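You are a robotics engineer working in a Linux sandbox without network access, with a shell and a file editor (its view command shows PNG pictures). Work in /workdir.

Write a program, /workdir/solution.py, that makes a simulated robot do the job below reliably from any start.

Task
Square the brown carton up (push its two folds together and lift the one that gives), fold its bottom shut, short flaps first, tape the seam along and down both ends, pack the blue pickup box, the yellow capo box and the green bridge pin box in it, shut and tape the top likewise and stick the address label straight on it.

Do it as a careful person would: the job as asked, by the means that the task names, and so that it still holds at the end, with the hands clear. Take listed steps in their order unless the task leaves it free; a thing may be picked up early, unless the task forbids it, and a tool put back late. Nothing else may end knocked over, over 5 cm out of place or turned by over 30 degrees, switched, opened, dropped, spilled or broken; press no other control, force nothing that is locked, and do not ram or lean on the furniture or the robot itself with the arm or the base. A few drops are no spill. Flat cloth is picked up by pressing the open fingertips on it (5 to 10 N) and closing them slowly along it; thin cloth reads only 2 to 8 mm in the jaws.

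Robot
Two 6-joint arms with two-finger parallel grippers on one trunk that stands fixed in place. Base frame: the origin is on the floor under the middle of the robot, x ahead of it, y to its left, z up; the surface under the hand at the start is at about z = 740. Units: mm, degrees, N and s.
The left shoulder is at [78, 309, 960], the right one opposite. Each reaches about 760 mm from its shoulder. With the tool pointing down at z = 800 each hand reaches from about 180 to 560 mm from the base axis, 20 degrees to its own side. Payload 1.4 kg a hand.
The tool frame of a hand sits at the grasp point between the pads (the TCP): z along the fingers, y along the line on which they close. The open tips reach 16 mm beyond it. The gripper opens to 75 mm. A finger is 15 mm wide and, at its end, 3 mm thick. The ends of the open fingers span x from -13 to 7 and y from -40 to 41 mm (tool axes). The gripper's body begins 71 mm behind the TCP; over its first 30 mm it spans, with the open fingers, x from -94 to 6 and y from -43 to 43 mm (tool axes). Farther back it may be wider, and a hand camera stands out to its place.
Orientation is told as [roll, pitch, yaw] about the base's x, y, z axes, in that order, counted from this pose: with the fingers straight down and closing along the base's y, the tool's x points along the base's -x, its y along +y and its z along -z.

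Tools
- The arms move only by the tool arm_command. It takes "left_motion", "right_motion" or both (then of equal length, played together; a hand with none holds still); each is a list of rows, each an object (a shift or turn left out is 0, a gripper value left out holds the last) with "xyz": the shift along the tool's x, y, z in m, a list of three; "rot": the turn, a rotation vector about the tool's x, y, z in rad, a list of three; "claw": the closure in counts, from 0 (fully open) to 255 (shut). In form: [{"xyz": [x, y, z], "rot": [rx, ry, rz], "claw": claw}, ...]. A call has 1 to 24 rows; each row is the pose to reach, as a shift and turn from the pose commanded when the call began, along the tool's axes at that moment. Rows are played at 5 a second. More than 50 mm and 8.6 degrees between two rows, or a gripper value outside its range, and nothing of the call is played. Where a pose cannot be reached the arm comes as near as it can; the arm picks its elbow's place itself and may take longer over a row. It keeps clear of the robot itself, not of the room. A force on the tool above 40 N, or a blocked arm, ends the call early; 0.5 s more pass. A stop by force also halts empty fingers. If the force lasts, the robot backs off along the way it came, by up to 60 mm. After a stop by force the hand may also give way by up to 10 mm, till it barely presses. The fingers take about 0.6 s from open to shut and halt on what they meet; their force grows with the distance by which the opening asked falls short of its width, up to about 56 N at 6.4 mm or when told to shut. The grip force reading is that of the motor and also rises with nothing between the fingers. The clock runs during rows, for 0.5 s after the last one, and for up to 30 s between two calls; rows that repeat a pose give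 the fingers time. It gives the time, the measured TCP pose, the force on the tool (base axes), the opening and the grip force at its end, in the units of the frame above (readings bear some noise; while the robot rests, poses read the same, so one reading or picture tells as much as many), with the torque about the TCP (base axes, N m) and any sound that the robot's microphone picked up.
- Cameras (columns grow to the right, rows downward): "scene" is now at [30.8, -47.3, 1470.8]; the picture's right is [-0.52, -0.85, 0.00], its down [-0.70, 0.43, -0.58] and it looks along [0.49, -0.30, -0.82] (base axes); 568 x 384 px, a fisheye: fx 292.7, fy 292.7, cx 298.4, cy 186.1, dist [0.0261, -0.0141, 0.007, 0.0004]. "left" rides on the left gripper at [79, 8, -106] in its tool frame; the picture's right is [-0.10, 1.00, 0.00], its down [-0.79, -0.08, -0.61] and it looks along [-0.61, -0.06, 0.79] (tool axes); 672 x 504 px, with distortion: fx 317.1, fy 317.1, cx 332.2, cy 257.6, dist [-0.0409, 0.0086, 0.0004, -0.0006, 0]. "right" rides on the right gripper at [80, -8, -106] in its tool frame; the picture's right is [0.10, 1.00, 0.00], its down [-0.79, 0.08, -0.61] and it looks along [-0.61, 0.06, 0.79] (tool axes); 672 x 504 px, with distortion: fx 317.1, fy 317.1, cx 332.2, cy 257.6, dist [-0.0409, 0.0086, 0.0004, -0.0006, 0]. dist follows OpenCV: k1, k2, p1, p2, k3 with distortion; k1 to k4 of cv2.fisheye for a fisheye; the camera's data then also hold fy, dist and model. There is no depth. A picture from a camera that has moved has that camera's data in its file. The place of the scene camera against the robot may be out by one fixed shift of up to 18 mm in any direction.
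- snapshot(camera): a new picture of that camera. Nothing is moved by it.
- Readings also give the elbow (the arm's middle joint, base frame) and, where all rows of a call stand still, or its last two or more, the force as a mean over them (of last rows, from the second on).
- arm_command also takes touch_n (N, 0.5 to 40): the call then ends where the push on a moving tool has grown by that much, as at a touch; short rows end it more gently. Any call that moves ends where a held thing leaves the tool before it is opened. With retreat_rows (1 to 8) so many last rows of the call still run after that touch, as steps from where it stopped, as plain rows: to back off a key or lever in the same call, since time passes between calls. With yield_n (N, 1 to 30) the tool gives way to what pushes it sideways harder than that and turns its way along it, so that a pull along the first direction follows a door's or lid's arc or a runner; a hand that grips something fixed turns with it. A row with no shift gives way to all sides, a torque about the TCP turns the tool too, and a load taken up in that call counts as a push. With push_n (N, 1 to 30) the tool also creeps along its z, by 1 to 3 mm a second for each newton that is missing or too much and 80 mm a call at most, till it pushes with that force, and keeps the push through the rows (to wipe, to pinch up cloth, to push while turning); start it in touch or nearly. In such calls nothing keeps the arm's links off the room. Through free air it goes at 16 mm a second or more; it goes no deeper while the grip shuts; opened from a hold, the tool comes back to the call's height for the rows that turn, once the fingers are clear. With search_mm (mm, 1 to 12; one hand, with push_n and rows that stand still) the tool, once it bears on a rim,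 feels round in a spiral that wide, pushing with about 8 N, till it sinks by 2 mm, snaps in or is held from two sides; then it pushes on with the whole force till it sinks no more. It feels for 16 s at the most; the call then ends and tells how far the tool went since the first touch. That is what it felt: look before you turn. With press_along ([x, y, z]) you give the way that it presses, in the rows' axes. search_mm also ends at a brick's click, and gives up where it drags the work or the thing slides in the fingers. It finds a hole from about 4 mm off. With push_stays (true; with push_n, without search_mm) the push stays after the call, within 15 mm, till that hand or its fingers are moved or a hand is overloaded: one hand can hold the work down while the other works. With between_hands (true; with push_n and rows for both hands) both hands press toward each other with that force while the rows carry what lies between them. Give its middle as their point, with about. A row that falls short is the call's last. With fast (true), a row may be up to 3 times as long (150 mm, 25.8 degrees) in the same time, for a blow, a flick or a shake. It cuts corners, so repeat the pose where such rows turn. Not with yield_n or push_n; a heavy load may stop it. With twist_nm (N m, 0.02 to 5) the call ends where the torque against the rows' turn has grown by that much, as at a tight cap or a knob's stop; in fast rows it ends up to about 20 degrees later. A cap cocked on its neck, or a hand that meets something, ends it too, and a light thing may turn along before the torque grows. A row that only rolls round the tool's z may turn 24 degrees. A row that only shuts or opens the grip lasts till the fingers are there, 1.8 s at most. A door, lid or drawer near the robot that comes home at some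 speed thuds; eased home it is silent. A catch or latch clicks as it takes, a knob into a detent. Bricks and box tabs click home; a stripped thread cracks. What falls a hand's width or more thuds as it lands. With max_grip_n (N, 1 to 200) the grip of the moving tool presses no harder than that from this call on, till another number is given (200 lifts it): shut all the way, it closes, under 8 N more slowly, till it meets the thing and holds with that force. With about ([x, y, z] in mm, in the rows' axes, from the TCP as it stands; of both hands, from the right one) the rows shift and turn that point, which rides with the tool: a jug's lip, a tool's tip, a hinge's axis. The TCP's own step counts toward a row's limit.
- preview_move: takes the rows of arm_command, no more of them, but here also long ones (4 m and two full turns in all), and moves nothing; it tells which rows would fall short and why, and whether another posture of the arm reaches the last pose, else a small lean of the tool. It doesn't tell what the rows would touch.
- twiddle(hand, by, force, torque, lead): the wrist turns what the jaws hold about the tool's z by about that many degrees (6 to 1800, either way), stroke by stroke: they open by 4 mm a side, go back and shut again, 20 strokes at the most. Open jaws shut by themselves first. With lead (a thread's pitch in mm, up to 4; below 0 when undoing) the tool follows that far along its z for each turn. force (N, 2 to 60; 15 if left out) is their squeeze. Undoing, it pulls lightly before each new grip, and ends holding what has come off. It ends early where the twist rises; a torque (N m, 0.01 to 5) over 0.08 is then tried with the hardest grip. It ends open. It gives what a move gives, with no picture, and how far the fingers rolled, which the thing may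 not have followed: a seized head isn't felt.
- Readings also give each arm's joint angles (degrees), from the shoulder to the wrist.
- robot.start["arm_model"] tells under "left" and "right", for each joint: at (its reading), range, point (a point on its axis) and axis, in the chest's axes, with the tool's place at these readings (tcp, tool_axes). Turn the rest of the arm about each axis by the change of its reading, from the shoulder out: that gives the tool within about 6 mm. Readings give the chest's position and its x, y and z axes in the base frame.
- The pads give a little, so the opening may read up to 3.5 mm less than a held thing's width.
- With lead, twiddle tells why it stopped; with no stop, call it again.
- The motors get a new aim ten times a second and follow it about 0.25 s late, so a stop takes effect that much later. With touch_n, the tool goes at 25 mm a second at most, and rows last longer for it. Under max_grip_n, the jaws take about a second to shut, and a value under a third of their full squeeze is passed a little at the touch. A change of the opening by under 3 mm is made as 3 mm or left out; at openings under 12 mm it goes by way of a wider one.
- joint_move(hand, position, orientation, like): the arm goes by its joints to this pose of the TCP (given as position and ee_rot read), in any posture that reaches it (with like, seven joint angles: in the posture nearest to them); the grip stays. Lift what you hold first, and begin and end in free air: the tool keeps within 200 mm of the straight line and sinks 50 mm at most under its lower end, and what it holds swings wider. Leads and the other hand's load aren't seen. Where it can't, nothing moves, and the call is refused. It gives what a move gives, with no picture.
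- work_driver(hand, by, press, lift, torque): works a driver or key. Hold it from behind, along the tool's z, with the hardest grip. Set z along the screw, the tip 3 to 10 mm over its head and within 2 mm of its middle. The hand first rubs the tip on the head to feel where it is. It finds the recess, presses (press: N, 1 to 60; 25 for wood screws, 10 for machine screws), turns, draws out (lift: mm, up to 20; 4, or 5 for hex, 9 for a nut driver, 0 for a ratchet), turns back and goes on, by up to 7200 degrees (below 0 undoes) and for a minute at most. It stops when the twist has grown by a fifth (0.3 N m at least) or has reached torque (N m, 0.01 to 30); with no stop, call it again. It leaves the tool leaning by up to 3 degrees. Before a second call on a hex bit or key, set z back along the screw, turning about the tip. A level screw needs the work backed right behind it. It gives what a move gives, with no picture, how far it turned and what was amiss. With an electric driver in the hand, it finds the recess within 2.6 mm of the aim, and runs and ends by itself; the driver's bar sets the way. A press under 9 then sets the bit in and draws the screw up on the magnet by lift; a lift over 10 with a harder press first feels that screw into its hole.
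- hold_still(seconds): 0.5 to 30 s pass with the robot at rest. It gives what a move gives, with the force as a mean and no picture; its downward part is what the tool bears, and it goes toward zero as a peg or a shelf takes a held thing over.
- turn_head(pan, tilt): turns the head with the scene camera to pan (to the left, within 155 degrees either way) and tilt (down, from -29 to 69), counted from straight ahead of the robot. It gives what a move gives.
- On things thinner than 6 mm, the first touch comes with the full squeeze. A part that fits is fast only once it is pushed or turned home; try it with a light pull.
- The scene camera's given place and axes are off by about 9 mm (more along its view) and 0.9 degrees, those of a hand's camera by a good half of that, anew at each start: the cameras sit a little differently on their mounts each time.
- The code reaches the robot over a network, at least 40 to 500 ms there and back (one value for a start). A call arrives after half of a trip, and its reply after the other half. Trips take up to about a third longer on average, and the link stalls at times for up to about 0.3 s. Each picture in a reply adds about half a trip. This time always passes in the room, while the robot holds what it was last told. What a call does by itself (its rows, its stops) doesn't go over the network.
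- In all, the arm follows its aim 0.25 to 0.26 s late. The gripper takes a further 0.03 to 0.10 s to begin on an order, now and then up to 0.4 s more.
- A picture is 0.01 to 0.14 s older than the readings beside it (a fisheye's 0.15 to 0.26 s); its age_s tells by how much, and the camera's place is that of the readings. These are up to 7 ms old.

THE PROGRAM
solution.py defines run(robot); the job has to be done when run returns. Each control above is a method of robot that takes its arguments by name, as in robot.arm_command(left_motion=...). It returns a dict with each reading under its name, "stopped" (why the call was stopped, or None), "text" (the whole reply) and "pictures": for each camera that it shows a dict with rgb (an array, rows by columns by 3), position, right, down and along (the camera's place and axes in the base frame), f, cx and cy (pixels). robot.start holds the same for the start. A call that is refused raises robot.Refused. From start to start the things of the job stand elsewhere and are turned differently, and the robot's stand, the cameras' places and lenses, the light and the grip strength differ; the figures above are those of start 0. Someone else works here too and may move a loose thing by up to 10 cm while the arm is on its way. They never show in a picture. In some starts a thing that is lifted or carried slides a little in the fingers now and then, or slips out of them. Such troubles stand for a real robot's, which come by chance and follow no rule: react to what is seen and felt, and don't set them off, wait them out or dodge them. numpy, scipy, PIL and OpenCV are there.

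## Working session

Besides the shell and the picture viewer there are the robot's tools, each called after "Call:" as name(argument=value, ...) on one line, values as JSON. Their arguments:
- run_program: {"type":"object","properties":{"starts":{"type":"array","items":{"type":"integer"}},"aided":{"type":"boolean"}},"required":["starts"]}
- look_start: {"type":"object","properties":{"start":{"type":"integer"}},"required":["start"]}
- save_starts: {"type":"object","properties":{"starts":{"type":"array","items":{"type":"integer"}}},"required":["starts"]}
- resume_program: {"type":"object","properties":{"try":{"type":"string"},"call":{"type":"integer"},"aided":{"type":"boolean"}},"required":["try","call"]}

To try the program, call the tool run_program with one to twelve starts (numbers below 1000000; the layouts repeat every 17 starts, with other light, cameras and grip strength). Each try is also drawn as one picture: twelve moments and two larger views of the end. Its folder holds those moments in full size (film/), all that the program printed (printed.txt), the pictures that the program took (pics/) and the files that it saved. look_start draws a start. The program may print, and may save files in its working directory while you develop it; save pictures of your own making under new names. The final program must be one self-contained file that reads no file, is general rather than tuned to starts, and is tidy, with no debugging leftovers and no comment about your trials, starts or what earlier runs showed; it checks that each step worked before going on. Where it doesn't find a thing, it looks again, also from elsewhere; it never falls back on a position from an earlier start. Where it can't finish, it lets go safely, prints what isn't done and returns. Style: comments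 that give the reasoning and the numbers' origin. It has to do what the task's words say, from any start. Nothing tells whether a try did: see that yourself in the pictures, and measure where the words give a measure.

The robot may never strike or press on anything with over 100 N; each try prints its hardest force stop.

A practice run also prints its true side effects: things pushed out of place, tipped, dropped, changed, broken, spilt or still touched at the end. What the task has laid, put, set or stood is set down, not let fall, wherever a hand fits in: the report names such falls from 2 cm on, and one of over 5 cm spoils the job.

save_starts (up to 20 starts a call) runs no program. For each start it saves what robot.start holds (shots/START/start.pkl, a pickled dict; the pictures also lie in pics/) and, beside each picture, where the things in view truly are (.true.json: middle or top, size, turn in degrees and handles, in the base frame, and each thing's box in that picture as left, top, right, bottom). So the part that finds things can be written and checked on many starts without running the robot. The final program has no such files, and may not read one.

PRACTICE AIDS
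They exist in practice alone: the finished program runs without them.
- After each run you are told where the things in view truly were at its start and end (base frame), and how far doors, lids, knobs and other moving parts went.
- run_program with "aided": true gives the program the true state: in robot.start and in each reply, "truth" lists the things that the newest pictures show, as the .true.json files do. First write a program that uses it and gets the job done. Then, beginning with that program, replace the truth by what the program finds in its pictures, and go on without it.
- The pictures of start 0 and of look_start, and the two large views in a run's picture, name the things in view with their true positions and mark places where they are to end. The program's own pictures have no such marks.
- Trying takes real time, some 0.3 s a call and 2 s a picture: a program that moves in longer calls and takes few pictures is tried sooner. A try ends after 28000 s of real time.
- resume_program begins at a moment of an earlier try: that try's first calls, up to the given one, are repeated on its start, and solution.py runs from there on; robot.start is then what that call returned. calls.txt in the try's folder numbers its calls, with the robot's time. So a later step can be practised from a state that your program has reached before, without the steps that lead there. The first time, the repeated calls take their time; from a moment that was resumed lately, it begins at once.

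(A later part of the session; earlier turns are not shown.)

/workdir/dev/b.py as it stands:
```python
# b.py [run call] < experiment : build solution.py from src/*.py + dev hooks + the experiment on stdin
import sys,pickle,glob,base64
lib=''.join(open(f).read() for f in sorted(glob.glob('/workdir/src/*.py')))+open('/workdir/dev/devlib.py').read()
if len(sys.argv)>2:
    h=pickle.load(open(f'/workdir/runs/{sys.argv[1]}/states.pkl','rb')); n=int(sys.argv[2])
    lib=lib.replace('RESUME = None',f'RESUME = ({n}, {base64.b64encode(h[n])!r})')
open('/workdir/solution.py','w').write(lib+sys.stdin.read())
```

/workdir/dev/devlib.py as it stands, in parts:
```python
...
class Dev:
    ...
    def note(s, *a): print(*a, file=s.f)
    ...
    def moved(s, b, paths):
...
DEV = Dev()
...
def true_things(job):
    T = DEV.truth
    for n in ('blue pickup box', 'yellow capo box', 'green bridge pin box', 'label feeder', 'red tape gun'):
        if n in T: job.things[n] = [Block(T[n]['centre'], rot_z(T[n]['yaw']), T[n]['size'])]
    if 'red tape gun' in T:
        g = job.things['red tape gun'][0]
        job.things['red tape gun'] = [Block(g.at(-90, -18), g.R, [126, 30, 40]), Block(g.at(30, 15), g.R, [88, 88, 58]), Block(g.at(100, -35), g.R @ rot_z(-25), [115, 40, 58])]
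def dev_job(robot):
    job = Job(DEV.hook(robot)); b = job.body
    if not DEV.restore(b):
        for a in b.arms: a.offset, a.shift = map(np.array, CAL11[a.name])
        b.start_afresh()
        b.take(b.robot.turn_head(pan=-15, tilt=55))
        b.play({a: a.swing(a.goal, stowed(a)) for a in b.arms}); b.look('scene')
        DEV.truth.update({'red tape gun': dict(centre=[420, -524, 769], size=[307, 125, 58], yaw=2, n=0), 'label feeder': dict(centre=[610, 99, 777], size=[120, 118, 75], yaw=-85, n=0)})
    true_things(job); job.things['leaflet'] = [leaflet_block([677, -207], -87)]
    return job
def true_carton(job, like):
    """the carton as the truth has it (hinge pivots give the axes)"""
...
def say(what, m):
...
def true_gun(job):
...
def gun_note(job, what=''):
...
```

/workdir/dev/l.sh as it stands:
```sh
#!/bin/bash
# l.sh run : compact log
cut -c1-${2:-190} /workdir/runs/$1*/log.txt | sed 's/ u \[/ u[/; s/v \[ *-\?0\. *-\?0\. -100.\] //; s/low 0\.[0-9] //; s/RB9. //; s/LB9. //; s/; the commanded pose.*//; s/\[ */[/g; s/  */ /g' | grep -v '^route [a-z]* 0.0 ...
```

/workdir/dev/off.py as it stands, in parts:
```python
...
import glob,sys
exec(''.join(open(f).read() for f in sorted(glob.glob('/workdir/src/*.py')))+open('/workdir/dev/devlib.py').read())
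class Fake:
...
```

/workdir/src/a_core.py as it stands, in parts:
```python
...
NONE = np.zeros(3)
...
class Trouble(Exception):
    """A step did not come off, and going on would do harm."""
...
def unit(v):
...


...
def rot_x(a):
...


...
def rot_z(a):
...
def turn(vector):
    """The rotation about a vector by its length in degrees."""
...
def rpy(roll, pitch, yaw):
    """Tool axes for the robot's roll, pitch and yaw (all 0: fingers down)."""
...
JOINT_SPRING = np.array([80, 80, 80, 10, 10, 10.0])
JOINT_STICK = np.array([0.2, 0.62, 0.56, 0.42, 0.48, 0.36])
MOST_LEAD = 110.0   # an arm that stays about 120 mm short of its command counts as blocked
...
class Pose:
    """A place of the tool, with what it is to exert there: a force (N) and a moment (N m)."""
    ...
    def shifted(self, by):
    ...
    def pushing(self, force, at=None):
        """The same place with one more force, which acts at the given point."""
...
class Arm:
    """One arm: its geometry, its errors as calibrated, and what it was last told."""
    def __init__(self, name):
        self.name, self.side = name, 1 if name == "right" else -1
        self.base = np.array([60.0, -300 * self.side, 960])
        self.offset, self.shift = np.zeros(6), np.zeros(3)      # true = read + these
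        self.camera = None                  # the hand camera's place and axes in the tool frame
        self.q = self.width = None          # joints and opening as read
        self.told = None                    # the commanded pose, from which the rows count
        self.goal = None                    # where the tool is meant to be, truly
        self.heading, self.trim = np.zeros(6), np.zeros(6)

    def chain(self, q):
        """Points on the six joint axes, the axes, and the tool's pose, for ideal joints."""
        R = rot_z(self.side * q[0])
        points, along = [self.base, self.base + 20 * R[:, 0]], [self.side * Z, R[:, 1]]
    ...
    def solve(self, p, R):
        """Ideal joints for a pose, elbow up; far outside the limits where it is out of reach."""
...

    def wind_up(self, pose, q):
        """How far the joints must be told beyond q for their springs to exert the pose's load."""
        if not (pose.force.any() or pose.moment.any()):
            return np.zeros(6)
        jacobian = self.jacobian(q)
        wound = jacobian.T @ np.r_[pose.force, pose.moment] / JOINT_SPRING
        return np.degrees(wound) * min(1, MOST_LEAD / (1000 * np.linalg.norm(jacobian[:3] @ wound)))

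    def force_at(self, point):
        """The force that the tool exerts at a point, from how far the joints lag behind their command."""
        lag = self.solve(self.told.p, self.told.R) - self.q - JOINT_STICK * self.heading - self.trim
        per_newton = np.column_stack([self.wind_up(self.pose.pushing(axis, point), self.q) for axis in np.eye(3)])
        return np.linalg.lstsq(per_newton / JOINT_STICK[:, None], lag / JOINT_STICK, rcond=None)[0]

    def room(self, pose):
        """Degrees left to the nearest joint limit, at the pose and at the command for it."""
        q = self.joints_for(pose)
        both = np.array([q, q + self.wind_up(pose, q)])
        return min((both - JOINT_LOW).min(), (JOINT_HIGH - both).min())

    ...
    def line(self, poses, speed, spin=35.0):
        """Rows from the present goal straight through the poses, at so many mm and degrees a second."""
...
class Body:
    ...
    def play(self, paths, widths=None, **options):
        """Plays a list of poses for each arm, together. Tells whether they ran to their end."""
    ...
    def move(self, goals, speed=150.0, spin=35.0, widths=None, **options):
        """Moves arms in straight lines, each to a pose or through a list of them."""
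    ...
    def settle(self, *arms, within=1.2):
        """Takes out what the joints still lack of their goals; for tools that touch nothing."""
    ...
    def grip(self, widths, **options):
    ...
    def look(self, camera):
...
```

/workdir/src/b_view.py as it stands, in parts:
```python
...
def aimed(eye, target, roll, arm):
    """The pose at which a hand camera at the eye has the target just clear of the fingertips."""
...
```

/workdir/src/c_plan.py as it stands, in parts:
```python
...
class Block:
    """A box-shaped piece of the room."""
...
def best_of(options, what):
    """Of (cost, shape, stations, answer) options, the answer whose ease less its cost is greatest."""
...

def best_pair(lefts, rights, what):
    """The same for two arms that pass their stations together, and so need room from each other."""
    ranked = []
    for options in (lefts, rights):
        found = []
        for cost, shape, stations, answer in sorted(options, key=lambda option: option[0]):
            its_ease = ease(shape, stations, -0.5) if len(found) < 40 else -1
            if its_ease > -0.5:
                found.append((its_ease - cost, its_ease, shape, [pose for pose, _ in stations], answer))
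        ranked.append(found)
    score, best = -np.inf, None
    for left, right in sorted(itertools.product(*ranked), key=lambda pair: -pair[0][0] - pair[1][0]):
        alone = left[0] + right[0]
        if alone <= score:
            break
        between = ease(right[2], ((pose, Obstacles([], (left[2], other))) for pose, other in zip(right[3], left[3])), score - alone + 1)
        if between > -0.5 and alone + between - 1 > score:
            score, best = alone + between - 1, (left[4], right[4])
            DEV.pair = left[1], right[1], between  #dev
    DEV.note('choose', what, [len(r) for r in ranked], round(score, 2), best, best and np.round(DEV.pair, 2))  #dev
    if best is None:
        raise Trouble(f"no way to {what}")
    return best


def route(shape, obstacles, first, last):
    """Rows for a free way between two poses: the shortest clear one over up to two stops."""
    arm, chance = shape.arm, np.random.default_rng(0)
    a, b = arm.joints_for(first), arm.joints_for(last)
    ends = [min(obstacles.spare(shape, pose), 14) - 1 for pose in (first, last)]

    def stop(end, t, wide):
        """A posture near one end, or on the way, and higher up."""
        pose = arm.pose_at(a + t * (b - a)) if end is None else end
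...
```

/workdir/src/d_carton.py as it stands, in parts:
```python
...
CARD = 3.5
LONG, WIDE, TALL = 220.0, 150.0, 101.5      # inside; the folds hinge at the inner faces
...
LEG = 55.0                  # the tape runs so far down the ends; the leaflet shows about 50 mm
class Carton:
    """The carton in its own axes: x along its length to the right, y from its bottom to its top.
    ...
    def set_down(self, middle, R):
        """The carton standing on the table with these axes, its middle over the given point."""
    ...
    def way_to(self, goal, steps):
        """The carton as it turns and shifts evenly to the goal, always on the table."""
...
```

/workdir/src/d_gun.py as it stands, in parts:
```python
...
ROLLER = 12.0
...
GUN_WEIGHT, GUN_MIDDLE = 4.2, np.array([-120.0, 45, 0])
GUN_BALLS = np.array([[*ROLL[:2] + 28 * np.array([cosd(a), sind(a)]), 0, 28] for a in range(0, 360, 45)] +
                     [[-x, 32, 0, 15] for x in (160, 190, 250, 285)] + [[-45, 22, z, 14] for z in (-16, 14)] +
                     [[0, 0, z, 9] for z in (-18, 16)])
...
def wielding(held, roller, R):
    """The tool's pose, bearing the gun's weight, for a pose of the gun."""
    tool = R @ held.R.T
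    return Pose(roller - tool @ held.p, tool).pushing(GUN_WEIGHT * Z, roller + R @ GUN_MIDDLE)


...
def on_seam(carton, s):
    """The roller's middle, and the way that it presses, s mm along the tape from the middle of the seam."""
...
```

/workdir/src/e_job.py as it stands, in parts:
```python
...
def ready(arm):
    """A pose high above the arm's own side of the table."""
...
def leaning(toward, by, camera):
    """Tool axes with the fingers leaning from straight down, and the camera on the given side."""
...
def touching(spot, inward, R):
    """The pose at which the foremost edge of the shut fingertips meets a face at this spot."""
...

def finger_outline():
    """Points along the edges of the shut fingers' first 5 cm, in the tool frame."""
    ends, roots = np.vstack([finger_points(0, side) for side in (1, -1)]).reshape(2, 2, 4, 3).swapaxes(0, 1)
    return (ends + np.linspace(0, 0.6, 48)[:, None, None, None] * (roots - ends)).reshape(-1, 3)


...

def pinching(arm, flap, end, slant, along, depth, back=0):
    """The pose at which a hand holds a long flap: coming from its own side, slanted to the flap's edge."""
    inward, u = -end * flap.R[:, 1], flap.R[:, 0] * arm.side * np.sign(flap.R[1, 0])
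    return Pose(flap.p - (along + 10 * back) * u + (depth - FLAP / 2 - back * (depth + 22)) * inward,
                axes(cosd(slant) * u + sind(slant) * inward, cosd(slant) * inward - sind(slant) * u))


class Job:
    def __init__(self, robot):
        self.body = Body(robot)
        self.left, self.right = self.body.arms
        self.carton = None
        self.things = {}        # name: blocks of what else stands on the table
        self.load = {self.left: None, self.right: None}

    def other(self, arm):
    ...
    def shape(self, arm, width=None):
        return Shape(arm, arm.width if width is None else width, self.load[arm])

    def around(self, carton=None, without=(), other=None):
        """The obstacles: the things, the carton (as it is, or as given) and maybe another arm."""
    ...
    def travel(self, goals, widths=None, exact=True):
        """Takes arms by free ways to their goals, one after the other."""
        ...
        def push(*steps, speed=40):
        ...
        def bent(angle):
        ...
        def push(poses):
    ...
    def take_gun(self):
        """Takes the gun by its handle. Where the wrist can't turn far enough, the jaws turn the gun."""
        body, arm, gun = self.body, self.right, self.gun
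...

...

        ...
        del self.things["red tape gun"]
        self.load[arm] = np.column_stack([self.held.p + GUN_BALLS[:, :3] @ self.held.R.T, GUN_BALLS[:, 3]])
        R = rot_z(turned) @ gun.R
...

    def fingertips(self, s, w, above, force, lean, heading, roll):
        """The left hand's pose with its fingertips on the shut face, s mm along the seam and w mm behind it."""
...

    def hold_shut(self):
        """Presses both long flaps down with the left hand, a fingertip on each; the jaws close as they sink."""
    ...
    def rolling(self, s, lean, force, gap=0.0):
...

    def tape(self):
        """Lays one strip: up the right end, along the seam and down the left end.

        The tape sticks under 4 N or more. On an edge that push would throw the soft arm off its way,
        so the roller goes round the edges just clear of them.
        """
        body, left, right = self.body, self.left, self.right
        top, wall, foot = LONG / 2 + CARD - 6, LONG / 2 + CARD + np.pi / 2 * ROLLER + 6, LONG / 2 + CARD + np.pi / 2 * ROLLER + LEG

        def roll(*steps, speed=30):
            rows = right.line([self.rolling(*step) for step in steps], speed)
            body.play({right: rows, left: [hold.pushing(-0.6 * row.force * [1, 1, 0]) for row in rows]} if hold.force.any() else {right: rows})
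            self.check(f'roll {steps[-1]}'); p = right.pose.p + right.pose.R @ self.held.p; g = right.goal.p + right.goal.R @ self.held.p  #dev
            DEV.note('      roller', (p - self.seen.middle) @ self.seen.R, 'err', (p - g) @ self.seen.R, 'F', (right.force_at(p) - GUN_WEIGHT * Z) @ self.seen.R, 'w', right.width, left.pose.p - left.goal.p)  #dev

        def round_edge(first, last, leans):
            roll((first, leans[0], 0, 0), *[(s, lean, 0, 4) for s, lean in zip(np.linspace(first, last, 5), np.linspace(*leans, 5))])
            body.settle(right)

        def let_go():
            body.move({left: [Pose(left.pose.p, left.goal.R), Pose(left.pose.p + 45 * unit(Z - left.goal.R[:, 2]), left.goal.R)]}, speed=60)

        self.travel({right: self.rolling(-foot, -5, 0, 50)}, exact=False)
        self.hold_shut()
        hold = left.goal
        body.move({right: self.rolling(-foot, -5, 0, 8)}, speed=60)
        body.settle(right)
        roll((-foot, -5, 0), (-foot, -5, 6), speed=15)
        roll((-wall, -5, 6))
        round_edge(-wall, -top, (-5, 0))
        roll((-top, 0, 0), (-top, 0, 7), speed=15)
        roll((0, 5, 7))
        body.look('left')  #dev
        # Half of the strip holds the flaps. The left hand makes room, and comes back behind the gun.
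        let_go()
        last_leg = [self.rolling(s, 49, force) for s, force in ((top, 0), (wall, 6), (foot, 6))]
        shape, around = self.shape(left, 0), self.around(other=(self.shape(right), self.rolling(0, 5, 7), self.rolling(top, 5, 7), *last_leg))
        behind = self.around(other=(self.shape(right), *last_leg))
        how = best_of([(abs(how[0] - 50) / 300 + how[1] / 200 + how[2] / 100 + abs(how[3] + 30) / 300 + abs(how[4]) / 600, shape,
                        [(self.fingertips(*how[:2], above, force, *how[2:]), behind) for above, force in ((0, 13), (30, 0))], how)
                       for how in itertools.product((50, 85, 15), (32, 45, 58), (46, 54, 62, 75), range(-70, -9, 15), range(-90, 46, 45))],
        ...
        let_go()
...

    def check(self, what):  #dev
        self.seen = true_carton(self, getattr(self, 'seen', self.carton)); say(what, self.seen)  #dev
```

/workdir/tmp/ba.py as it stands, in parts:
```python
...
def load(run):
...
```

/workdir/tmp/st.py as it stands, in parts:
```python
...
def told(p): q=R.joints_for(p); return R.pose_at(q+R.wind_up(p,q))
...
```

Call:
resume_program(try="076_start11", call=270, aided=true)

```text
start 11: the program ran to its end; ended at 463 s after 29 calls; force stops 0; side effects: order gun is still touched; picture: runs/077_start11/film.png
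truly, at the start (base frame, mm): brown carton middle [386.0, -157.0, 742.0], turned -86.0 degrees; blue pickup box middle [261.0, 81.0, 758.0], turned 111.0 degrees; brown carton inside top [342.0, -160.0, 818.0], turned -86.0 degrees; yellow capo box middle [411.0, 72.0, 754.0], turned 136.0 degrees; green bridge pin box middle [453.0, 190.0, 753.0], turned 128.0 degrees; address label middle [584.0, 97.0, 815.0], turned -85.0 degrees; knurled brass nut middle [256.0, 400.0, 756.0], turned -90.0 degrees; chrome dome knob middle [310.0, 410.0, 749.0], turned -90.0 degrees; knurled brass nut middle [256.0, 350.0, 756.0], turned -90.0 degrees; new potentiometer middle [363.0, 417.0, 758.0], turned -90.0 degrees; chrome dome knob middle [310.0, 350.0, 749.0], turned -90.0 degrees; nut rail middle [256.0, 350.0, 747.0], turned -90.0 degrees; brown carton left bottom flap middle [299.0, -128.0, 748.0], turned to 0.0 degrees (shut 90.0, open 0.0); brown carton front bottom flap middle [298.0, -163.0, 742.0], turned to 0.0 degrees (shut 90.0, open 0.0); new potentiometer middle [363.0, 349.0, 758.0], turned -90.0 degrees; knurled brass nut middle [256.0, 300.0, 756.0], turned -90.0 degrees
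truly, at the end (base frame, mm): brown carton middle [387.0, -315.0, 853.0], turned -22.0 degrees; blue pickup box middle [261.0, 81.0, 758.0], turned 111.0 degrees; yellow capo box middle [411.0, 72.0, 754.0], turned 136.0 degrees; green bridge pin box middle [453.0, 190.0, 753.0], turned 128.0 degrees; address label middle [584.0, 97.0, 815.0], turned -85.0 degrees; red tape gun middle [379.0, -440.0, 995.0], turned -75.0 degrees; brown carton left bottom flap middle [438.0, -382.0, 927.0], turned to 94.4 degrees (shut 90.0, open 0.0); brown carton left wall middle [454.0, -342.0, 965.0], turned to 87.4 degrees (shut 90.0, open 0.0); brown carton front bottom flap middle [404.0, -376.0, 855.0], turned to 90.4 degrees (shut 90.0, open 0.0); brown carton left top flap middle [486.0, -263.0, 965.0], turned to 1.0 degrees (shut 90.0, open 0.0); brown carton front top flap middle [420.0, -233.0, 853.0], turned to 0.0 degrees (shut 90.0, open 0.0); brown carton back top flap middle [562.0, -289.0, 854.0], turned to 1.4 degrees (shut 90.0, open 0.0); chrome dome knob middle [310.0, 410.0, 749.0], turned -90.0 degrees; chrome dome knob middle [310.0, 350.0, 749.0], turned -90.0 degrees; new potentiometer middle [363.0, 349.0, 758.0], turned -90.0 degrees; new potentiometer middle [363.0, 417.0, 758.0], turned -90.0 degrees
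truly, parts that move: brown carton left bottom flap turns from 90 (shut) to 0 (open) degrees: 0 at the start, 0 to 99.6 on the way, 94.4 at the end; brown carton front bottom flap turns from 90 (shut) to 0 (open) degrees: 0 at the start, -1.5 to 90.5 on the way, 90.4 at the end; brown carton left wall turns from 90 (shut) to 0 (open) degrees: 87.4 at the start, 87.4 to 90.2 on the way, 87.4 at the end; brown carton back bottom flap turns from 90 (shut) to 0 (open) degrees: -5.8 at the start, -5.8 to 90.5 on the way, 90.3 at the end; brown carton back wall turns from 90 (shut) to 0 (open) degrees: 92.6 at the start, 89.8 to 92.6 on the way, 92.5 at the end; brown carton right bottom flap turns from 90 (shut) to 0 (open) degrees: 96.3 at the start, 95.8 to 96.3 on the way, 95.8 at the end; brown carton left top flap turns from 90 (shut) to 0 (open) degrees: 1.1 at the start, 1 to 1.1 on the way, 1 at the end; brown carton front top flap turns from 90 (shut) to 0 (open) degrees: 1 at the start, -0.8 to 2.1 on the way, 0 at the end
```

```bash
cd /workdir && sed -i '1i #!/usr/bin/env python3' dev/dry.py; dev/l.sh 077
```

```text
 273 step mid [436.9 -215.2 865.8] u[55. -83. -0.] v [-1. -0. -100.] sq 87 low -0.6 FB90 BB90 
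 roller [360.1 -101.9 960.1] F [-0.1 -0.1 -0.8]
 275 step mid [437. -215.7 866.2] u[55. -83. 0.] sq 87 FB90 BB90 
 roller [377.2 -136.5 956.6] F [-0.6 -0.3 0.3]
 277 step mid [437. -215.6 866.3] u[55. -83. 0.] sq 87 FB90 BB90 
 roller [390.8 -171.9 953.1] F [-1.4 -0.3 1.3]
 279 step mid [437. -215.6 866.3] u[55. -83. 0.] sq 87 FB90 BB90 
 roller [397.5 -206.5 949.1] F [-1.6 -0.3 1.8]
280 TEXT ['heard: snap']
 281 step mid [437. -215.6 866.3] u[55. -83. 0.] sq 87 FB90 BB90 
 roller [401.1 -240. 947.3] F [-0.9 -0.1 1. ]
 283 step mid [436.9 -215.6 866.2] u[55. -83. -0.] sq 87 FB90 BB90 
 roller [401.6 -271.2 944.3] F [-1.1 -0.2 1.2]
 285 step mid [436.9 -215.6 866.2] u[55. -83. -0.] sq 87 FB90 BB90 
 roller [398.9 -299.5 944.2] F [-1.1 -0. 1.4]
 287 step mid [438. -215.2 866.2] u[55. -83. 0.] sq 87 FB90 BB90 
 roller [399.5 -319.6 926.4] F [-1.3 0. 2. ]
 289 step mid [438.6 -214.8 866.2] u[56. -83. 0.] sq 87 FB90 BB90 
 roller [409.2 -336.9 923.9] F [-0. -0.4 -1.5]
 291 step mid [451.3 -234.2 882.5] u[55. -82. -17.] v [-9. 15. -98.] sq 87 FB90 BB90 
 roller [425. -364.9 922.8] F [-1.3 -0.1 -1.9]
 293 step mid [457.9 -253.1 894. ] u[54. -79. -30.] v [-14. 27. -95.] sq 87 low 1.0 FB90 BB90 
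 roller [432.8 -388.5 919.8] F [-1.7 -0.2 -3.3]
 295 step mid [458. -296.4 912.2] u[53. -69. -50.] v [-14. 51. -85.] sq 87 FB90 BB90 
 roller [430.6 -432.1 907.3] F [-2.1 1.5 -2.8]
 297 step mid [458.9 -343.2 853.4] u[4. -2. -100.] v [37. 93. 0.] sq 87 low -0.2 FB90 BB90 
 roller [386. -419.9 856.3] F [-1.6 -0.2 1.4]
 299 step mid [459.1 -343.3 853.4] u[4. -1. -100.] v [37. 93. 0.] sq 87 low -0.2 FB90 BB90 
 roller [370.7 -432.6 843.7] F [-1.7 -0.6 2.8]
```

```bash
cd /workdir
python3 - <<'EOF'
import re
p='src/a_core.py'; s=open(p).read()
s=s.replace("""        self.heading, self.trim = np.zeros(6), np.zeros(6)

    def chain""","""        self.heading, self.trim = np.zeros(6), np.zeros(6)
        self.load = None                    # balls (x, y, z, radius) round what the hand carries
        self.weight, self.weight_at = 0.0, NONE     # its weight (N), and where that acts, in the tool frame

    def chain""")
old=s[s.index("    def wind_up(self"):s.index("    def room(self")]
new='''    def wind_up(self, pose, q):
        """How far the joints must be told beyond q for their springs to bear the load and exert the pose's push."""
        if self.weight:
            pose = pose.pushing(self.weight * Z, pose.p + pose.R @ self.weight_at)
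        if not (pose.force.any() or pose.moment.any()):
            return np.zeros(6)
        jacobian = self.jacobian(q)
        wound = jacobian.T @ np.r_[pose.force, pose.moment] / JOINT_SPRING
        return np.degrees(wound) * min(1, MOST_LEAD / (1e-9 + 1000 * np.linalg.norm(jacobian[:3] @ wound)))

    def force_at(self, point):
        """The force that the tool exerts at a point, from how far the joints lag behind their command."""
        idle = self.wind_up(self.pose, self.q)
        lag = self.solve(self.told.p, self.told.R) - self.q - JOINT_STICK * self.heading - self.trim - idle
        per_newton = np.column_stack([self.wind_up(self.pose.pushing(axis, point), self.q) - idle for axis in np.eye(3)])
        return np.linalg.lstsq(per_newton / JOINT_STICK[:, None], lag / JOINT_STICK, rcond=None)[0]

'''
s=s.replace(old,new); open(p,'w').write(s)

p='src/d_gun.py'; s=open(p).read()
s=s.replace('''    """The tool's pose, bearing the gun's weight, for a pose of the gun."""
    tool = R @ held.R.T
    return Pose(roller - tool @ held.p, tool).pushing(GUN_WEIGHT * Z, roller + R @ GUN_MIDDLE)''','''    """The tool's pose for a pose of the gun."""
    tool = R @ held.R.T
    return Pose(roller - tool @ held.p, tool)''')
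open(p,'w').write(s)

p='src/c_plan.py'; s=open(p).read()
s=s[:s.index("def best_pair(")]+s[s.index("def route("):]
open(p,'w').write(s)

p='src/e_job.py'; s=open(p).read()
s=s[:s.index("def finger_outline(")]+s[s.index("def pinching("):]
s=s.replace("        self.load = {self.left: None, self.right: None}\n","").replace("self.load[arm])","arm.load)")
old=s[s.index("        self.load[arm] = np.column_stack"):s.index("    def fingertips(")]
new='''        arm.load = np.column_stack([self.held.p + GUN_BALLS[:, :3] @ self.held.R.T, GUN_BALLS[:, 3]])
        arm.weight, arm.weight_at = GUN_WEIGHT, self.held.p + self.held.R @ GUN_MIDDLE
        self.gun_grasp = grasp(turned, 0)
        body.move({arm: [grasp(turned, up) for up in (0, 80)]}, speed=60)

    def put_gun_back(self):
        body, arm, grasp = self.body, self.right, self.gun_grasp
        self.travel({arm: grasp.shifted(60 * Z)})
        body.move({arm: [grasp.shifted(8 * Z)]}, speed=50)
        body.move({arm: [grasp, grasp.pushing(-arm.weight * Z, grasp.p + grasp.R @ arm.weight_at)]}, speed=15)
        arm.load, arm.weight = None, 0.0
        body.move({arm: grasp})
        body.grip({arm: 55})
        body.move({arm: grasp.shifted(70 * Z)}, speed=80)
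        gun = Pose(grasp.p + grasp.R @ self.held.p, grasp.R @ self.held.R)
        self.things["red tape gun"] = gun_blocks(gun)

'''
s=s.replace(old,new)
old=s[s.index("    def tape(self):"):s.index("    def check(self")]
new='''    def tape(self):
        """Lays one strip: up the right end, along the seam and down the left end.

        The tape sticks under 4 N or more. On an edge that push would throw the soft arm off its way,
        so the roller goes round the edges just clear of them.
        """
        body, left, right = self.body, self.left, self.right
        top, edge = LONG / 2 + CARD - 10, LONG / 2 + CARD + np.pi / 2 * ROLLER
        wall, foot = edge + 12, edge + LEG

        def roll(*steps, speed=30):
            rows = right.line([self.rolling(*step) for step in steps], speed)
            body.play({right: rows, left: [hold.pushing(-0.6 * row.force * [1, 1, 0]) for row in rows]} if hold.force.any() else {right: rows})
            self.check(f'roll {np.round(steps[-1])}'); p = right.pose.p + right.pose.R @ self.held.p; g = right.goal.p + right.goal.R @ self.held.p  #dev
            DEV.note('      roller', (p - self.seen.middle) @ self.seen.R, 'err', (p - g) @ self.seen.R, 'F', right.force_at(p) @ self.seen.R, 'w', right.width, left.pose.p - left.goal.p)  #dev

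        def feel(s, lean):
            """Rests the roller on a face, too lightly to stick, and so learns where that face is."""
            body.settle(right)
            for _ in range(5):
                roll((s, lean, 0), (s, lean, 2), speed=15)
                roller, press = on_seam(self.carton, s)
                beyond = (right.pose.p + right.pose.R @ self.held.p - roller) @ press
                self.carton = self.carton.moved(self.carton.middle + beyond * press, self.carton.R)
                if abs(beyond) < 3:
                    return
            raise Trouble("the roller does not find the carton")

        def round_edge(first, last, leans):
            roll((first, leans[0], 0, 0), *[(s, lean, 0, 6) for s, lean in zip(np.linspace(first, last, 5), np.linspace(*leans, 5))])

        def let_go():
            body.move({left: [Pose(left.pose.p, left.goal.R), Pose(left.pose.p + 45 * unit(Z - left.goal.R[:, 2]), left.goal.R)]}, speed=60)

        self.travel({right: self.rolling(-foot, -5, 0, 50)}, exact=False)
        self.hold_shut()
        hold = left.goal
        body.move({right: self.rolling(-foot, -5, 0, 10)}, speed=60)
        feel(-foot, -5)
        roll((-foot, -5, 6), (-wall, -5, 6))
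        round_edge(-wall, -top, (-5, 0))
        feel(-top, 0)
        roll((-top, 0, 7), (0, 5, 7))
        # Half of the strip holds the flaps. The left hand makes room, and comes back behind the gun.
        let_go()
        last_leg = [self.rolling(s, 49, force) for s, force in ((top, 0), (wall, 6), (foot, 6))]
        shape, behind = self.shape(left, 0), self.around(other=(self.shape(right), *last_leg))
        how = best_of([(abs(how[0] - 50) / 300 + how[1] / 200 + how[2] / 100 + abs(how[3] + 30) / 300 + abs(how[4]) / 600, shape,
                        [(self.fingertips(*how[:2], above, force, *how[2:]), behind) for above, force in ((0, 13), (30, 0))], how)
                       for how in itertools.product((50, 85, 15), (32, 45, 58), (46, 54, 62, 75), range(-70, -9, 15), range(-90, 46, 45))],
                      "steady the carton")
        self.travel({left: Pose([330, 380, 1080], rpy(0, -30, 10))}, {left: 0}, exact=False)
        hold = left.goal
        roll((top, 35, 7))
        roll((top, 35, 2), (top, 49, 1))
        self.travel({left: self.fingertips(*how[:2], 30, 0, *how[2:])})
        body.move({left: [self.fingertips(*how[:2], 0, force, *how[2:]) for force in (0, 13)]}, speed=25)
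        hold = left.goal
        round_edge(top, wall + 3, (49, 49))
        feel(wall + 3, 49)
        roll((wall + 3, 49, 6), (foot, 49, 6))
        self.cut(roll, foot)  #dev
        roll((foot, 49, 0), (foot, 49, 0, 8))
        let_go()
        self.travel({left: Pose([330, 380, 1080], rpy(0, -30, 10))}, exact=False)
        # Drawn 8 to 13 cm from where it sticks, the tape parts at the blade.
        body.move({right: [self.rolling(foot, *step).shifted(up * Z) for *step, up in ((40, 0, 22, 10), (20, 0, 45, 130))]}, speed=60)

    def cut(self, roll, foot):  #dev
        pass  #dev

    def tip_over(self, goal, pivot, force=5.0):
        """Turns the carton a quarter about its length, onto the goal.

        The fingertips squeeze its ends at the pivot (y and z in its axes). That is 6 cm off its middle
        of mass, so it swings round by its own weight as they lift it.
        """
        body, first = self.body, self.carton
        way = first.way_to(goal, 18)
        lifts = np.interp(range(19), (0, 6, 14, 18), (0, 8, 8, 0))
        near = [(carton, self.around(carton)) for carton in way[::6]]

        def press(arm, carton, gap, lean, aside):
            inward = -arm.side * carton.R[:, 0]
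            spot = carton.middle + carton.R @ [arm.side * (LONG / 2 + CARD), *pivot]
            return touching(spot, inward, leaning(rot_z(aside) @ inward, lean, np.cross(carton.R[:, 0], Z))).shifted(-gap * inward)

        hows = {}
        for arm in body.arms:
            hows[arm] = best_of([(abs(how[0] - 45) / 60 + abs(abs(how[1]) - 15) / 60, self.shape(arm, 0),
                                  [(press(arm, carton, 0, *how), around) for carton, around in near] +
                                  [(press(arm, carton, 15, *how), around) for carton, around in (near[0], near[-1])], how)
                                 for how in itertools.product((32, 45, 58, 70), (0, 15, -15, 30, -30))], "turn the carton")

        def squeeze(steps):
            body.play({arm: [press(arm, carton, -2, *how).shifted(lift * Z).pushing(-newtons * arm.side * carton.R[:, 0] + 0.06 * lift * Z)
                             for carton, lift, newtons in steps] for arm, how in hows.items()})
            self.check('tip'); say('   plan', steps[-1][0])  #dev
            DEV.note('      ', *[(a.pose.p + 16 * a.pose.R[:, 2] - self.seen.middle) @ self.seen.R for a in body.arms], *[a.pose.p - a.goal.p for a in body.arms])  #dev

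        self.travel({arm: press(arm, first, 15, *how) for arm, how in hows.items()}, dict.fromkeys(hows, 0))
        body.move({arm: press(arm, first, -2, *how) for arm, how in hows.items()}, speed=30)
        squeeze([(first, 0, newtons) for newtons in np.linspace(0, force, 5)])
        for k in (1, 7, 13):
            squeeze([(carton, lift, force) for carton, lift in zip(way[k:k + 6], lifts[k:])])
        squeeze([(goal, -3, newtons) for newtons in np.linspace(force, 0, 5)])
        body.move({arm: press(arm, goal, 15, *how) for arm, how in hows.items()}, speed=40)
        self.check('tipped')  #dev
        self.carton = goal

'''
s=s.replace(old,new); open(p,'w').write(s)
open('src/d_gun.py','a').write('''

def gun_blocks(gun):
    """Blocks round the handle, the roll and the head of the lying gun."""
    return [Block(gun.p + gun.R @ [x, y, 1], gun.R @ rot_z(angle), size) for x, y, angle, size in (
        (-231, 32, 0, [126, 30, 40]), (-111, 65, 0, [88, 88, 58]), (-41, 15, -25, [115, 40, 58]))]
''')
p='dev/devlib.py'; s=open(p).read()
s=s[:s.index("    if 'red tape gun' in T:\n        g =")]+"    if 'red tape gun' in T: true_gun(job); job.things['red tape gun'] = gun_blocks(job.gun)\n"+s[s.index("def dev_job"):]
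open(p,'w').write(s)
EOF
cat > tmp/e78.py <<'EOF'
def run(robot):
    job = dev_job(robot); DEV.quiet=True; b=job.body; L,R=b.arms
    job.carton = true_carton(job, Carton([338,-193,866],rot_z(-58)@rot_x(-90),88).bent({(s,-1):45 if s in('front','back') else 90 for s in Carton.SIDES})); true_gun(job)
    job.carton=job.carton.moved(job.carton.middle+[-5,0,0],job.carton.R)
    job.travel({L:ready(L)},exact=False)
    job.take_gun(); gun_note(job)
    def cut(roll,foot):
        for lean in (42,36,30): roll((foot,lean,6))
        roll((foot,49,4))
    job.cut=cut
    job.tape(); job.check('cut')
    job.put_gun_back(); b.look('scene'); DEV.note(DEV.truth['red tape gun'])
    c=job.carton=true_carton(job,job.carton)
    job.travel({R:aimed(c.middle+[0,-260,170],c.middle+[50,-90,30],0,R)},exact=False); b.look('right')
    u=c.R[:,0]
    job.tip_over(c.set_down(c.middle,turn(-90*u)@c.R),(32,-60))
    c=job.carton=true_carton(job,job.carton)
    job.tip_over(c.set_down(c.middle,turn(-90*u)@c.R),(70,18))
EOF
dev/dry.py 076_start11 198 < tmp/e78.py | tail -25
```

```text
route left 0.0 17 [13. 12.] 
route left 0.0 16 [13 13] 
route right 0.0 37 [13 13] 
  room [('right', 4)]
  room [('right', 4)]
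  room [('right', 4)]
  room [('right', 4)]
  room [('right', 4)]
  room [('right', 4)]
  room [('right', 4)]
route right 0.0 34 [13 13] 
choose turn the carton 0.95 0.95 [45, 15] 
choose turn the carton 0.4 -0.06 [32, -30] station 2/6  room 5 q [-16.  43.  63.  83.  59. -47.] gap 5.4 block 12 [ 490.9 -308.5  870.4] ball [7.  7.5 4.3 0. ]
route left 0.0 18 [13 13] 
route right 0.0 8 [13. -5.] 
  room [('left', 23), ('right', 3)]
  room [('left', 23), ('right', -2)]
  room [('left', 24), ('right', -1)]
choose turn the carton 1.0 1.0 [45, 15] 
choose turn the carton 0.28 -0.19 [32, -30] station 3/6  room 11 q [-13.  52.  58.  77.  58. -42.] gap -1.9 block 18 [ 491.  -308.5  877.1] ball [  7.   19.5 -26.9   0. ]
route left 0.0 4 [13 13] 
route right 0.0 3 [13. 13.] 
  room [('left', 23), ('right', 5)]
  room [('left', 25), ('right', 4)]
dry ok 117.8 s
```

Call:
resume_program(try="076_start11", call=198, aided=true)

```text
start 11: the program crashed; ended at 481 s after 97 calls; force stops 0; side effects: none; picture: runs/078_start11/film.png
truly, at the start (base frame, mm): brown carton middle [386.0, -157.0, 742.0], turned -86.0 degrees; blue pickup box middle [261.0, 81.0, 758.0], turned 111.0 degrees; brown carton inside top [342.0, -160.0, 818.0], turned -86.0 degrees; yellow capo box middle [411.0, 72.0, 754.0], turned 136.0 degrees; green bridge pin box middle [453.0, 190.0, 753.0], turned 128.0 degrees; address label middle [584.0, 97.0, 815.0], turned -85.0 degrees; knurled brass nut middle [256.0, 400.0, 756.0], turned -90.0 degrees; chrome dome knob middle [310.0, 410.0, 749.0], turned -90.0 degrees; knurled brass nut middle [256.0, 350.0, 756.0], turned -90.0 degrees; new potentiometer middle [363.0, 417.0, 758.0], turned -90.0 degrees; chrome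 dome knob middle [310.0, 350.0, 749.0], turned -90.0 degrees; nut rail middle [256.0, 350.0, 747.0], turned -90.0 degrees; brown carton left bottom flap middle [299.0, -128.0, 748.0], turned to 0.0 degrees (shut 90.0, open 0.0); brown carton front bottom flap middle [298.0, -163.0, 742.0], turned to 0.0 degrees (shut 90.0, open 0.0); new potentiometer middle [363.0, 349.0, 758.0], turned -90.0 degrees; knurled brass nut middle [256.0, 300.0, 756.0], turned -90.0 degrees
truly, at the end (base frame, mm): brown carton middle [379.0, -256.0, 866.0], turned -54.0 degrees; blue pickup box middle [261.0, 81.0, 758.0], turned 111.0 degrees; brown carton inside top [441.0, -211.0, 911.0], turned -54.0 degrees; yellow capo box middle [411.0, 72.0, 754.0], turned 136.0 degrees; green bridge pin box middle [453.0, 190.0, 753.0], turned 128.0 degrees; address label middle [584.0, 97.0, 815.0], turned -85.0 degrees; brown carton right bottom flap middle [488.0, -272.0, 909.0], turned to 95.9 degrees (shut 90.0, open 0.0); brown carton right wall middle [509.0, -304.0, 866.0], turned to 87.4 degrees (shut 90.0, open 0.0); brown carton front bottom flap middle [410.0, -233.0, 917.0], turned to 90.4 degrees (shut 90.0, open 0.0); brown carton back bottom flap middle [476.0, -193.0, 917.0], turned to 90.4 degrees (shut 90.0, open 0.0); brown carton right top flap middle [509.0, -304.0, 782.0], turned to -0.0 degrees (shut 90.0, open 0.0); brown carton back wall middle [507.0, -171.0, 866.0], turned to 92.6 degrees (shut 90.0, open 0.0); brown carton left bottom flap middle [398.0, -154.0, 909.0], turned to 96.2 degrees (shut 90.0, open 0.0); brown carton front top flap middle [379.0, -255.0, 778.0], turned to 0.8 degrees (shut 90.0, open 0.0); red tape gun middle [411.0, -514.0, 769.0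], turned 20.0 degrees; brown carton left wall middle [377.0, -123.0, 866.0], turned to 87.4 degrees (shut 90.0, open 0.0)
truly, parts that move: brown carton left bottom flap turns from 90 (shut) to 0 (open) degrees: 0 at the start, 0 to 99.6 on the way, 96.2 at the end; brown carton front bottom flap turns from 90 (shut) to 0 (open) degrees: 0 at the start, -1.5 to 90.5 on the way, 90.4 at the end; brown carton left wall turns from 90 (shut) to 0 (open) degrees: 87.4 at the start, 87.4 to 90.2 on the way, 87.4 at the end; brown carton back bottom flap turns from 90 (shut) to 0 (open) degrees: -5.8 at the start, -5.8 to 90.5 on the way, 90.4 at the end; brown carton back wall turns from 90 (shut) to 0 (open) degrees: 92.6 at the start, 89.8 to 92.6 on the way, 92.6 at the end; brown carton right bottom flap turns from 90 (shut) to 0 (open) degrees: 96.3 at the start, 95.9 to 96.3 on the way, 95.9 at the end; brown carton left top flap turns from 90 (shut) to 0 (open) degrees: 1.1 at the start, 1 to 1.1 on the way, 1 at the end; brown carton front top flap turns from 90 (shut) to 0 (open) degrees: 1 at the start, -0.1 to 2.1 on the way, 0.8 at the end
Traceback (most recent call last):
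  File "solution.py", line 1483, in run
    job.tip_over(c.set_down(c.middle,turn(-90*u)@c.R),(32,-60))
    ~~~~~~~~~~~~^^^^^^^^^^^^^^^^^^^^^^^^^^^^^^^^^^^^^^^^^^^^^^^
  File "solution.py", line 1329, in tip_over
    hows[arm] = best_of([(abs(how[0] - 45) / 60 + abs(abs(how[1]) - 15) / 60, self.shape(arm, 0),
                ~~~~~~~^^^^^^^^^^^^^^^^^^^^^^^^^^^^^^^^^^^^^^^^^^^^^^^^^^^^^^^^^^^^^^^^^^^^^^^^^^
  File "solution.py", line 656, in best_of
    raise Trouble(f"no way to {what}")
<run_path>.Trouble: no way to turn the carton
```

```bash
cd /workdir && dev/l.sh 078
```

```text
dry turned 18
 210 gun true-model (gun axes): centre [-2.7 1.5 -3.2] handle [-3.1 2.1 -1.9] tilt 0 1 w 22.0 52.1
choose hold the flaps shut 1.0 0.58 
 224 shut mid [437.1 -211.8 866. ] u[54. -84. 0.] sq 87 FB90 BB90 BT2 
 [-6.7 8.6 -5.1] [0.1 -0.1 -12.6] 17.6
 229 roll [-187. -5. 2.] mid [437.2 -211.9 866.2] u[54. -84. 0.] sq 87 FB90 BB90 BT2 
 roller [124.8 3.6 -7.3] err [0.6 0.9 -0.4] F [-2.1 0.1 -0.1] w 22.0 [-6.8 7.6 -4.6]
230 TEXT ['heard: rip, rip']
 231 roll [-144. -5. 6.] mid [437.2 -211.9 866.2] u[54. -84. 0.] sq 87 FB90 BB90 BT2 
 roller [122.2 -39.2 -8.7] err [-2.7 1. -1.7] F [-5.9 -0.2 0.4] w 22.0 [-6.7 7. -4.4]
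 233 roll [-104. 0. 0. 6.] mid [437.3 -212. 866.2] u[54. -84. 0.] sq 87 FB90 BB90 BT2 
 roller [105.6 -71.5 -5.8] err [2.8 -1.2 1.2] F [-0.1 1.1 0.2] w 22.0 [-7. 8.6 -5. ]
236 TEXT ['heard: rip']
 237 roll [-104. 0. 2.] mid [437.3 -212. 866.2] u[54. -84. 0.] sq 87 FB90 BB90 BT2 
 roller [102.6 -62.1 -7.7] err [-0.2 2.2 -0.7] F [-0.1 1.3 -0.7] w 22.0 [-7. 8.6 -5. ]
238 TEXT ['heard: rip, rip, rip']
 239 roll [0 5 7] mid [437.3 -212. 866.2] u[54. -84. 0.] sq 87 FB90 BB90 BT2 
 roller [5.1 -60.5 -10. ] err [5.8 1.8 -3.2] F [-0.6 8. 1.5] w 22.0 [-7. 8.6 -5.1]
choose steady the carton 0.98 -0.01 [85, 45, 54, -40, -45] 
242 TEXT ['heard: rip, rip, rip']
243 TEXT ['heard: rip, rip']
 244 roll [104. 35. 7.] mid [436.4 -212.4 866.2] u[54. -84. 0.] sq 87 FB90 BB90 BT2 
 roller [-99.1 -61.7 -9.8] err [4.9 1. -3.8] F [-0.2 7. 0.4] w 22.0 [-0. 1.1 0.7]
 246 roll [104. 49. 1.] mid [436.5 -212.2 866.5] u[54. -84. 0.] sq 87 FB90 BB90 BT2 
 roller [-104.3 -64.3 -6.5] err [-0.4 -1.9 -0.6] F [0.7 1.8 1.1] w 22.0 [-0.2 1.1 0.6]
 254 roll [147. 49. 0. 6.] mid [436.3 -212.2 866.1] u[54. -84. 0.] sq 87 FB90 BB90 BT2 
 roller [-133.7 -36.2 -5.7] err [-1.8 -0.5 0.1] F [1. 1.1 1.1] w 22.0 [1.2 -0.7 -3.3]
 260 roll [147. 49. 2.] mid [436.3 -212.2 866.1] u[54. -84. 0.] sq 87 FB90 BB90 BT2 
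 roller [-120. -39.9 -8.2] err [5.9 -4.1 -2.4] F [1.4 0.4 0.1] w 22.0 [0.2 -0.4 -3.8]
 262 roll [147. 49. 2.] mid [436.3 -212.2 866.1] u[54. -84. 0.] sq 87 FB90 BB90 BT2 
 roller [-119.5 -39.7 -6.1] err [0.4 -3.9 -0.3] F [3.2 2. 1.9] w 22.0 [-0.1 -1.1 -3.6]
263 TEXT ['heard: rip, rip']
 264 roll [187. 49. 6.] mid [443.1 -212.7 866.3] u[59. -81. 0.] v [1. -0. -100.] sq 87 FB90 BB90 BT2 
 roller [-116.3 -4.3 -6.1] err [7.9 -8.6 -2.2] F [5.8 2. 0.3] w 22.0 [0.3 -0.1 -4.1]
 266 roll [187. 42. 6.] mid [443.1 -212.7 866.3] u[59. -81. 0.] v [1. -0. -100.] sq 87 FB90 BB90 BT2 
 roller [-116.6 -4.1 -4.6] err [7.6 -8.4 -0.7] F [6.8 3.6 1.5] w 22.0 [0.3 -0.1 -4.1]
267 TEXT ['heard: snap']
 268 roll [187. 36. 6.] mid [443.1 -212.7 866.3] u[59. -81. 0.] v [1. -0. -100.] sq 87 FB90 BB90 BT2 
 roller [-118. -4.4 -3.7] err [6.2 -8.7 0.1] F [7. 4.1 2.5] w 22.0 [0.3 -0.1 -4.1]
 270 roll [187. 30. 6.] mid [443.2 -212.9 866.3] u[59. -81. 0.] sq 87 FB90 BB90 BT2 
 roller [-120.7 -3.3 -1.3] err [3.7 -7.6 3. ] F [6.9 4.1 2.5] w 22.0 [0.3 -0.1 -4.1]
 272 roll [187. 49. 4.] mid [442.9 -213.1 866.2] u[59. -81. 0.] sq 87 FB90 BB90 BT2 
 roller [-117.8 2.6 -7. ] err [6.6 -1.9 -3.4] F [2.7 -0.5 -0.8] w 22.0 [0.4 -0.2 -4. ]
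 274 roll [187. 49. 0. 8.] mid [442.9 -213.1 866.2] u[59. -81. 0.] sq 87 FB90 BB90 BT2 
 roller [-133. 2.8 -3.8] err [-0.6 -1.7 -0.7] F [1.2 1.4 1.5] w 22.0 [0.2 -1.2 -3.7]
 278 cut mid [443.1 -213.3 866.3] u[59. -81. 0.] sq 87 FB90 BB90 BT2 
{'name': 'red tape gun', 'centre': [411.0, -514.0, 769.0], 'size': [307.0, 125.0, 58.0], 'yaw': 20.0, 'tilt': 0, 'foot_top_z': [740.0, 798.0], 'handles': [[329.0, -562.0, 769.0]], 'n': 291}
choose turn the carton 0.95 0.95 [45, 15] 
choose turn the carton -0.66 -1.12 [32, -30] station 5/6 room -8 q [-13. 65. 29. 96. 59. -48.] gap 20.2 block 12 [510.1 -300.8 818.8] ball [7. 7.5 4.3 0. ]
```

```bash
cd /workdir
python3 - <<'EOF'
p='src/e_job.py'; s=open(p).read()
old=s[s.index("        roll((wall + 3, 49, 6), (foot, 49, 6))"):s.index("    def tip_over(")]
new='''        roll((wall + 3, 49, 5), (foot + 5, 49, 5))
        roll((foot + 5, 33, 5))     # below 41 degrees the blade bears on the wall, and cuts
        roll((foot + 5, 45, 0), (foot + 5, 45, 0, 10))
        let_go()
        self.travel({left: Pose([330, 380, 1080], rpy(0, -30, 10))}, exact=False)
        body.move({right: self.rolling(foot, 30, 0, 35).shifted(90 * Z)}, speed=80)

'''
s=s.replace(old,new)
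s=s.replace("for force in (0, 13)]}, speed=25)","for force in (0, 14)]}, speed=25)")
s=s.replace("""itertools.product((32, 45, 58, 70), (0, 15, -15, 30, -30))], "turn the carton")""","""itertools.product((32, 40, 50, 60), (0, 15, -15, 30, -30, -40, -50), (0, 30, -30))], "turn the carton")""")
s=s.replace("def press(arm, carton, gap, lean, aside):","def press(arm, carton, gap, lean, aside, spin):").replace("lean, np.cross(carton.R[:, 0], Z))).shifted(-gap * inward)","lean, np.cross(carton.R[:, 0], Z)) @ rot_z(spin)).shifted(-gap * inward)")
s=s.replace("abs(abs(how[1]) - 15) / 60, self.shape(arm, 0),","abs(abs(how[1]) - 15) / 100 + abs(how[2]) / 300, self.shape(arm, 0),")
open(p,'w').write(s)
EOF
cat > tmp/e79.py <<'EOF'
def run(robot):
    job = dev_job(robot); DEV.quiet=True; b=job.body; L,R=b.arms
    c=job.carton = true_carton(job, Carton([338,-193,866],rot_z(-58)@rot_x(-90),88).bent({(s,-1):90 for s in Carton.SIDES}))
    c=job.carton=c.moved(c.middle+[-3,0,0],c.R)
    u=c.R[:,0]
    job.tip_over(c.set_down(c.middle+[-15,0,0],turn(-90*u)@c.R),(32,-60))
    c=true_carton(job,job.carton); c=job.carton=c.moved(c.middle+[-3,0,0],c.R); u=c.R[:,0]
    job.tip_over(c.set_down(np.array([425,-212,800.]),turn(-90*u)@c.R),(70,18))
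    job.travel({L:ready(L),R:ready(R)},exact=False); job.check('end')
EOF
dev/dry.py 078_start11 290 < tmp/e79.py | tail -25
```

```text
choose turn the carton 0.86 0.78 [40, 15, 0] 
choose turn the carton 1.0 0.57 [40, -50, 0] 
route left 0.0 18 [13 13] 
route right 0.0 28 [13. -4.] 
choose turn the carton 1.0 0.92 [40, 15, 0] 
choose turn the carton 1.0 0.47 [50, -50, 30] 
route left 0.0 4 [13 13] 
route right 0.0 6 [13 13] 
route left 0.0 19 [13 13] 
route right 0.0 9 [13 13] 
dry ok 31.6 s
```

Call:
resume_program(try="078_start11", call=290, aided=true)

```text
start 11: the program ran to its end; ended at 532 s after 43 calls; force stops 0; side effects: none; picture: runs/079_start11/film.png
truly, at the start (base frame, mm): brown carton middle [386.0, -157.0, 742.0], turned -86.0 degrees; blue pickup box middle [261.0, 81.0, 758.0], turned 111.0 degrees; brown carton inside top [342.0, -160.0, 818.0], turned -86.0 degrees; yellow capo box middle [411.0, 72.0, 754.0], turned 136.0 degrees; green bridge pin box middle [453.0, 190.0, 753.0], turned 128.0 degrees; address label middle [584.0, 97.0, 815.0], turned -85.0 degrees; knurled brass nut middle [256.0, 400.0, 756.0], turned -90.0 degrees; chrome dome knob middle [310.0, 410.0, 749.0], turned -90.0 degrees; knurled brass nut middle [256.0, 350.0, 756.0], turned -90.0 degrees; new potentiometer middle [363.0, 417.0, 758.0], turned -90.0 degrees; chrome dome knob middle [310.0, 350.0, 749.0], turned -90.0 degrees; nut rail middle [256.0, 350.0, 747.0], turned -90.0 degrees; brown carton left bottom flap middle [299.0, -128.0, 748.0], turned to 0.0 degrees (shut 90.0, open 0.0); brown carton front bottom flap middle [298.0, -163.0, 742.0], turned to 0.0 degrees (shut 90.0, open 0.0); new potentiometer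 middle [363.0, 349.0, 758.0], turned -90.0 degrees; knurled brass nut middle [256.0, 300.0, 756.0], turned -90.0 degrees
truly, at the end (base frame, mm): brown carton middle [498.0, -152.0, 792.0], turned -53.0 degrees; blue pickup box middle [261.0, 81.0, 758.0], turned 111.0 degrees; brown carton inside top [437.0, -197.0, 748.0], turned -53.0 degrees; yellow capo box middle [411.0, 72.0, 754.0], turned 136.0 degrees; green bridge pin box middle [453.0, 190.0, 753.0], turned 128.0 degrees; address label middle [584.0, 97.0, 815.0], turned -85.0 degrees; brown carton back top flap middle [380.0, -248.0, 881.0], turned to 0.9 degrees (shut 90.0, open 0.0); chrome dome knob middle [310.0, 410.0, 749.0], turned -90.0 degrees; brown carton right top flap middle [505.0, -289.0, 877.0], turned to 1.5 degrees (shut 90.0, open 0.0); chrome dome knob middle [310.0, 350.0, 749.0], turned -90.0 degrees; new potentiometer middle [363.0, 417.0, 758.0], turned -90.0 degrees; nut rail middle [256.0, 350.0, 747.0], turned -90.0 degrees; new potentiometer middle [363.0, 349.0, 758.0], turned -90.0 degrees; brown carton back wall middle [379.0, -248.0, 792.0], turned to 92.6 degrees (shut 90.0, open 0.0); chrome dome knob middle [310.0, 290.0, 749.0], turned -90.0 degrees; bare single coil middle [422.0, 395.0, 749.0], turned -90.0 degrees
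truly, parts that move: brown carton left bottom flap turns from 90 (shut) to 0 (open) degrees: 0 at the start, 0 to 96.4 on the way, 92.9 at the end; brown carton front bottom flap turns from 90 (shut) to 0 (open) degrees: 0 at the start, 0 to 90.5 on the way, 90.3 at the end; brown carton left wall turns from 90 (shut) to 0 (open) degrees: 87.5 at the start, 87.4 to 87.5 on the way, 87.4 at the end; brown carton back bottom flap turns from 90 (shut) to 0 (open) degrees: 43.9 at the start, 43.9 to 90.5 on the way, 90.3 at the end; brown carton left top flap turns from 90 (shut) to 0 (open) degrees: 1.1 at the start, 1 to 10 on the way, 1.5 at the end; brown carton back wall turns from 90 (shut) to 0 (open) degrees: 92.5 at the start, 92.5 to 92.6 on the way, 92.6 at the end; brown carton right bottom flap turns from 90 (shut) to 0 (open) degrees: 96 at the start, 92.6 to 96 on the way, 92.6 at the end; brown carton front top flap turns from 90 (shut) to 0 (open) degrees: 1 at the start, -0.1 to 1.2 on the way, 0.6 at the end
```

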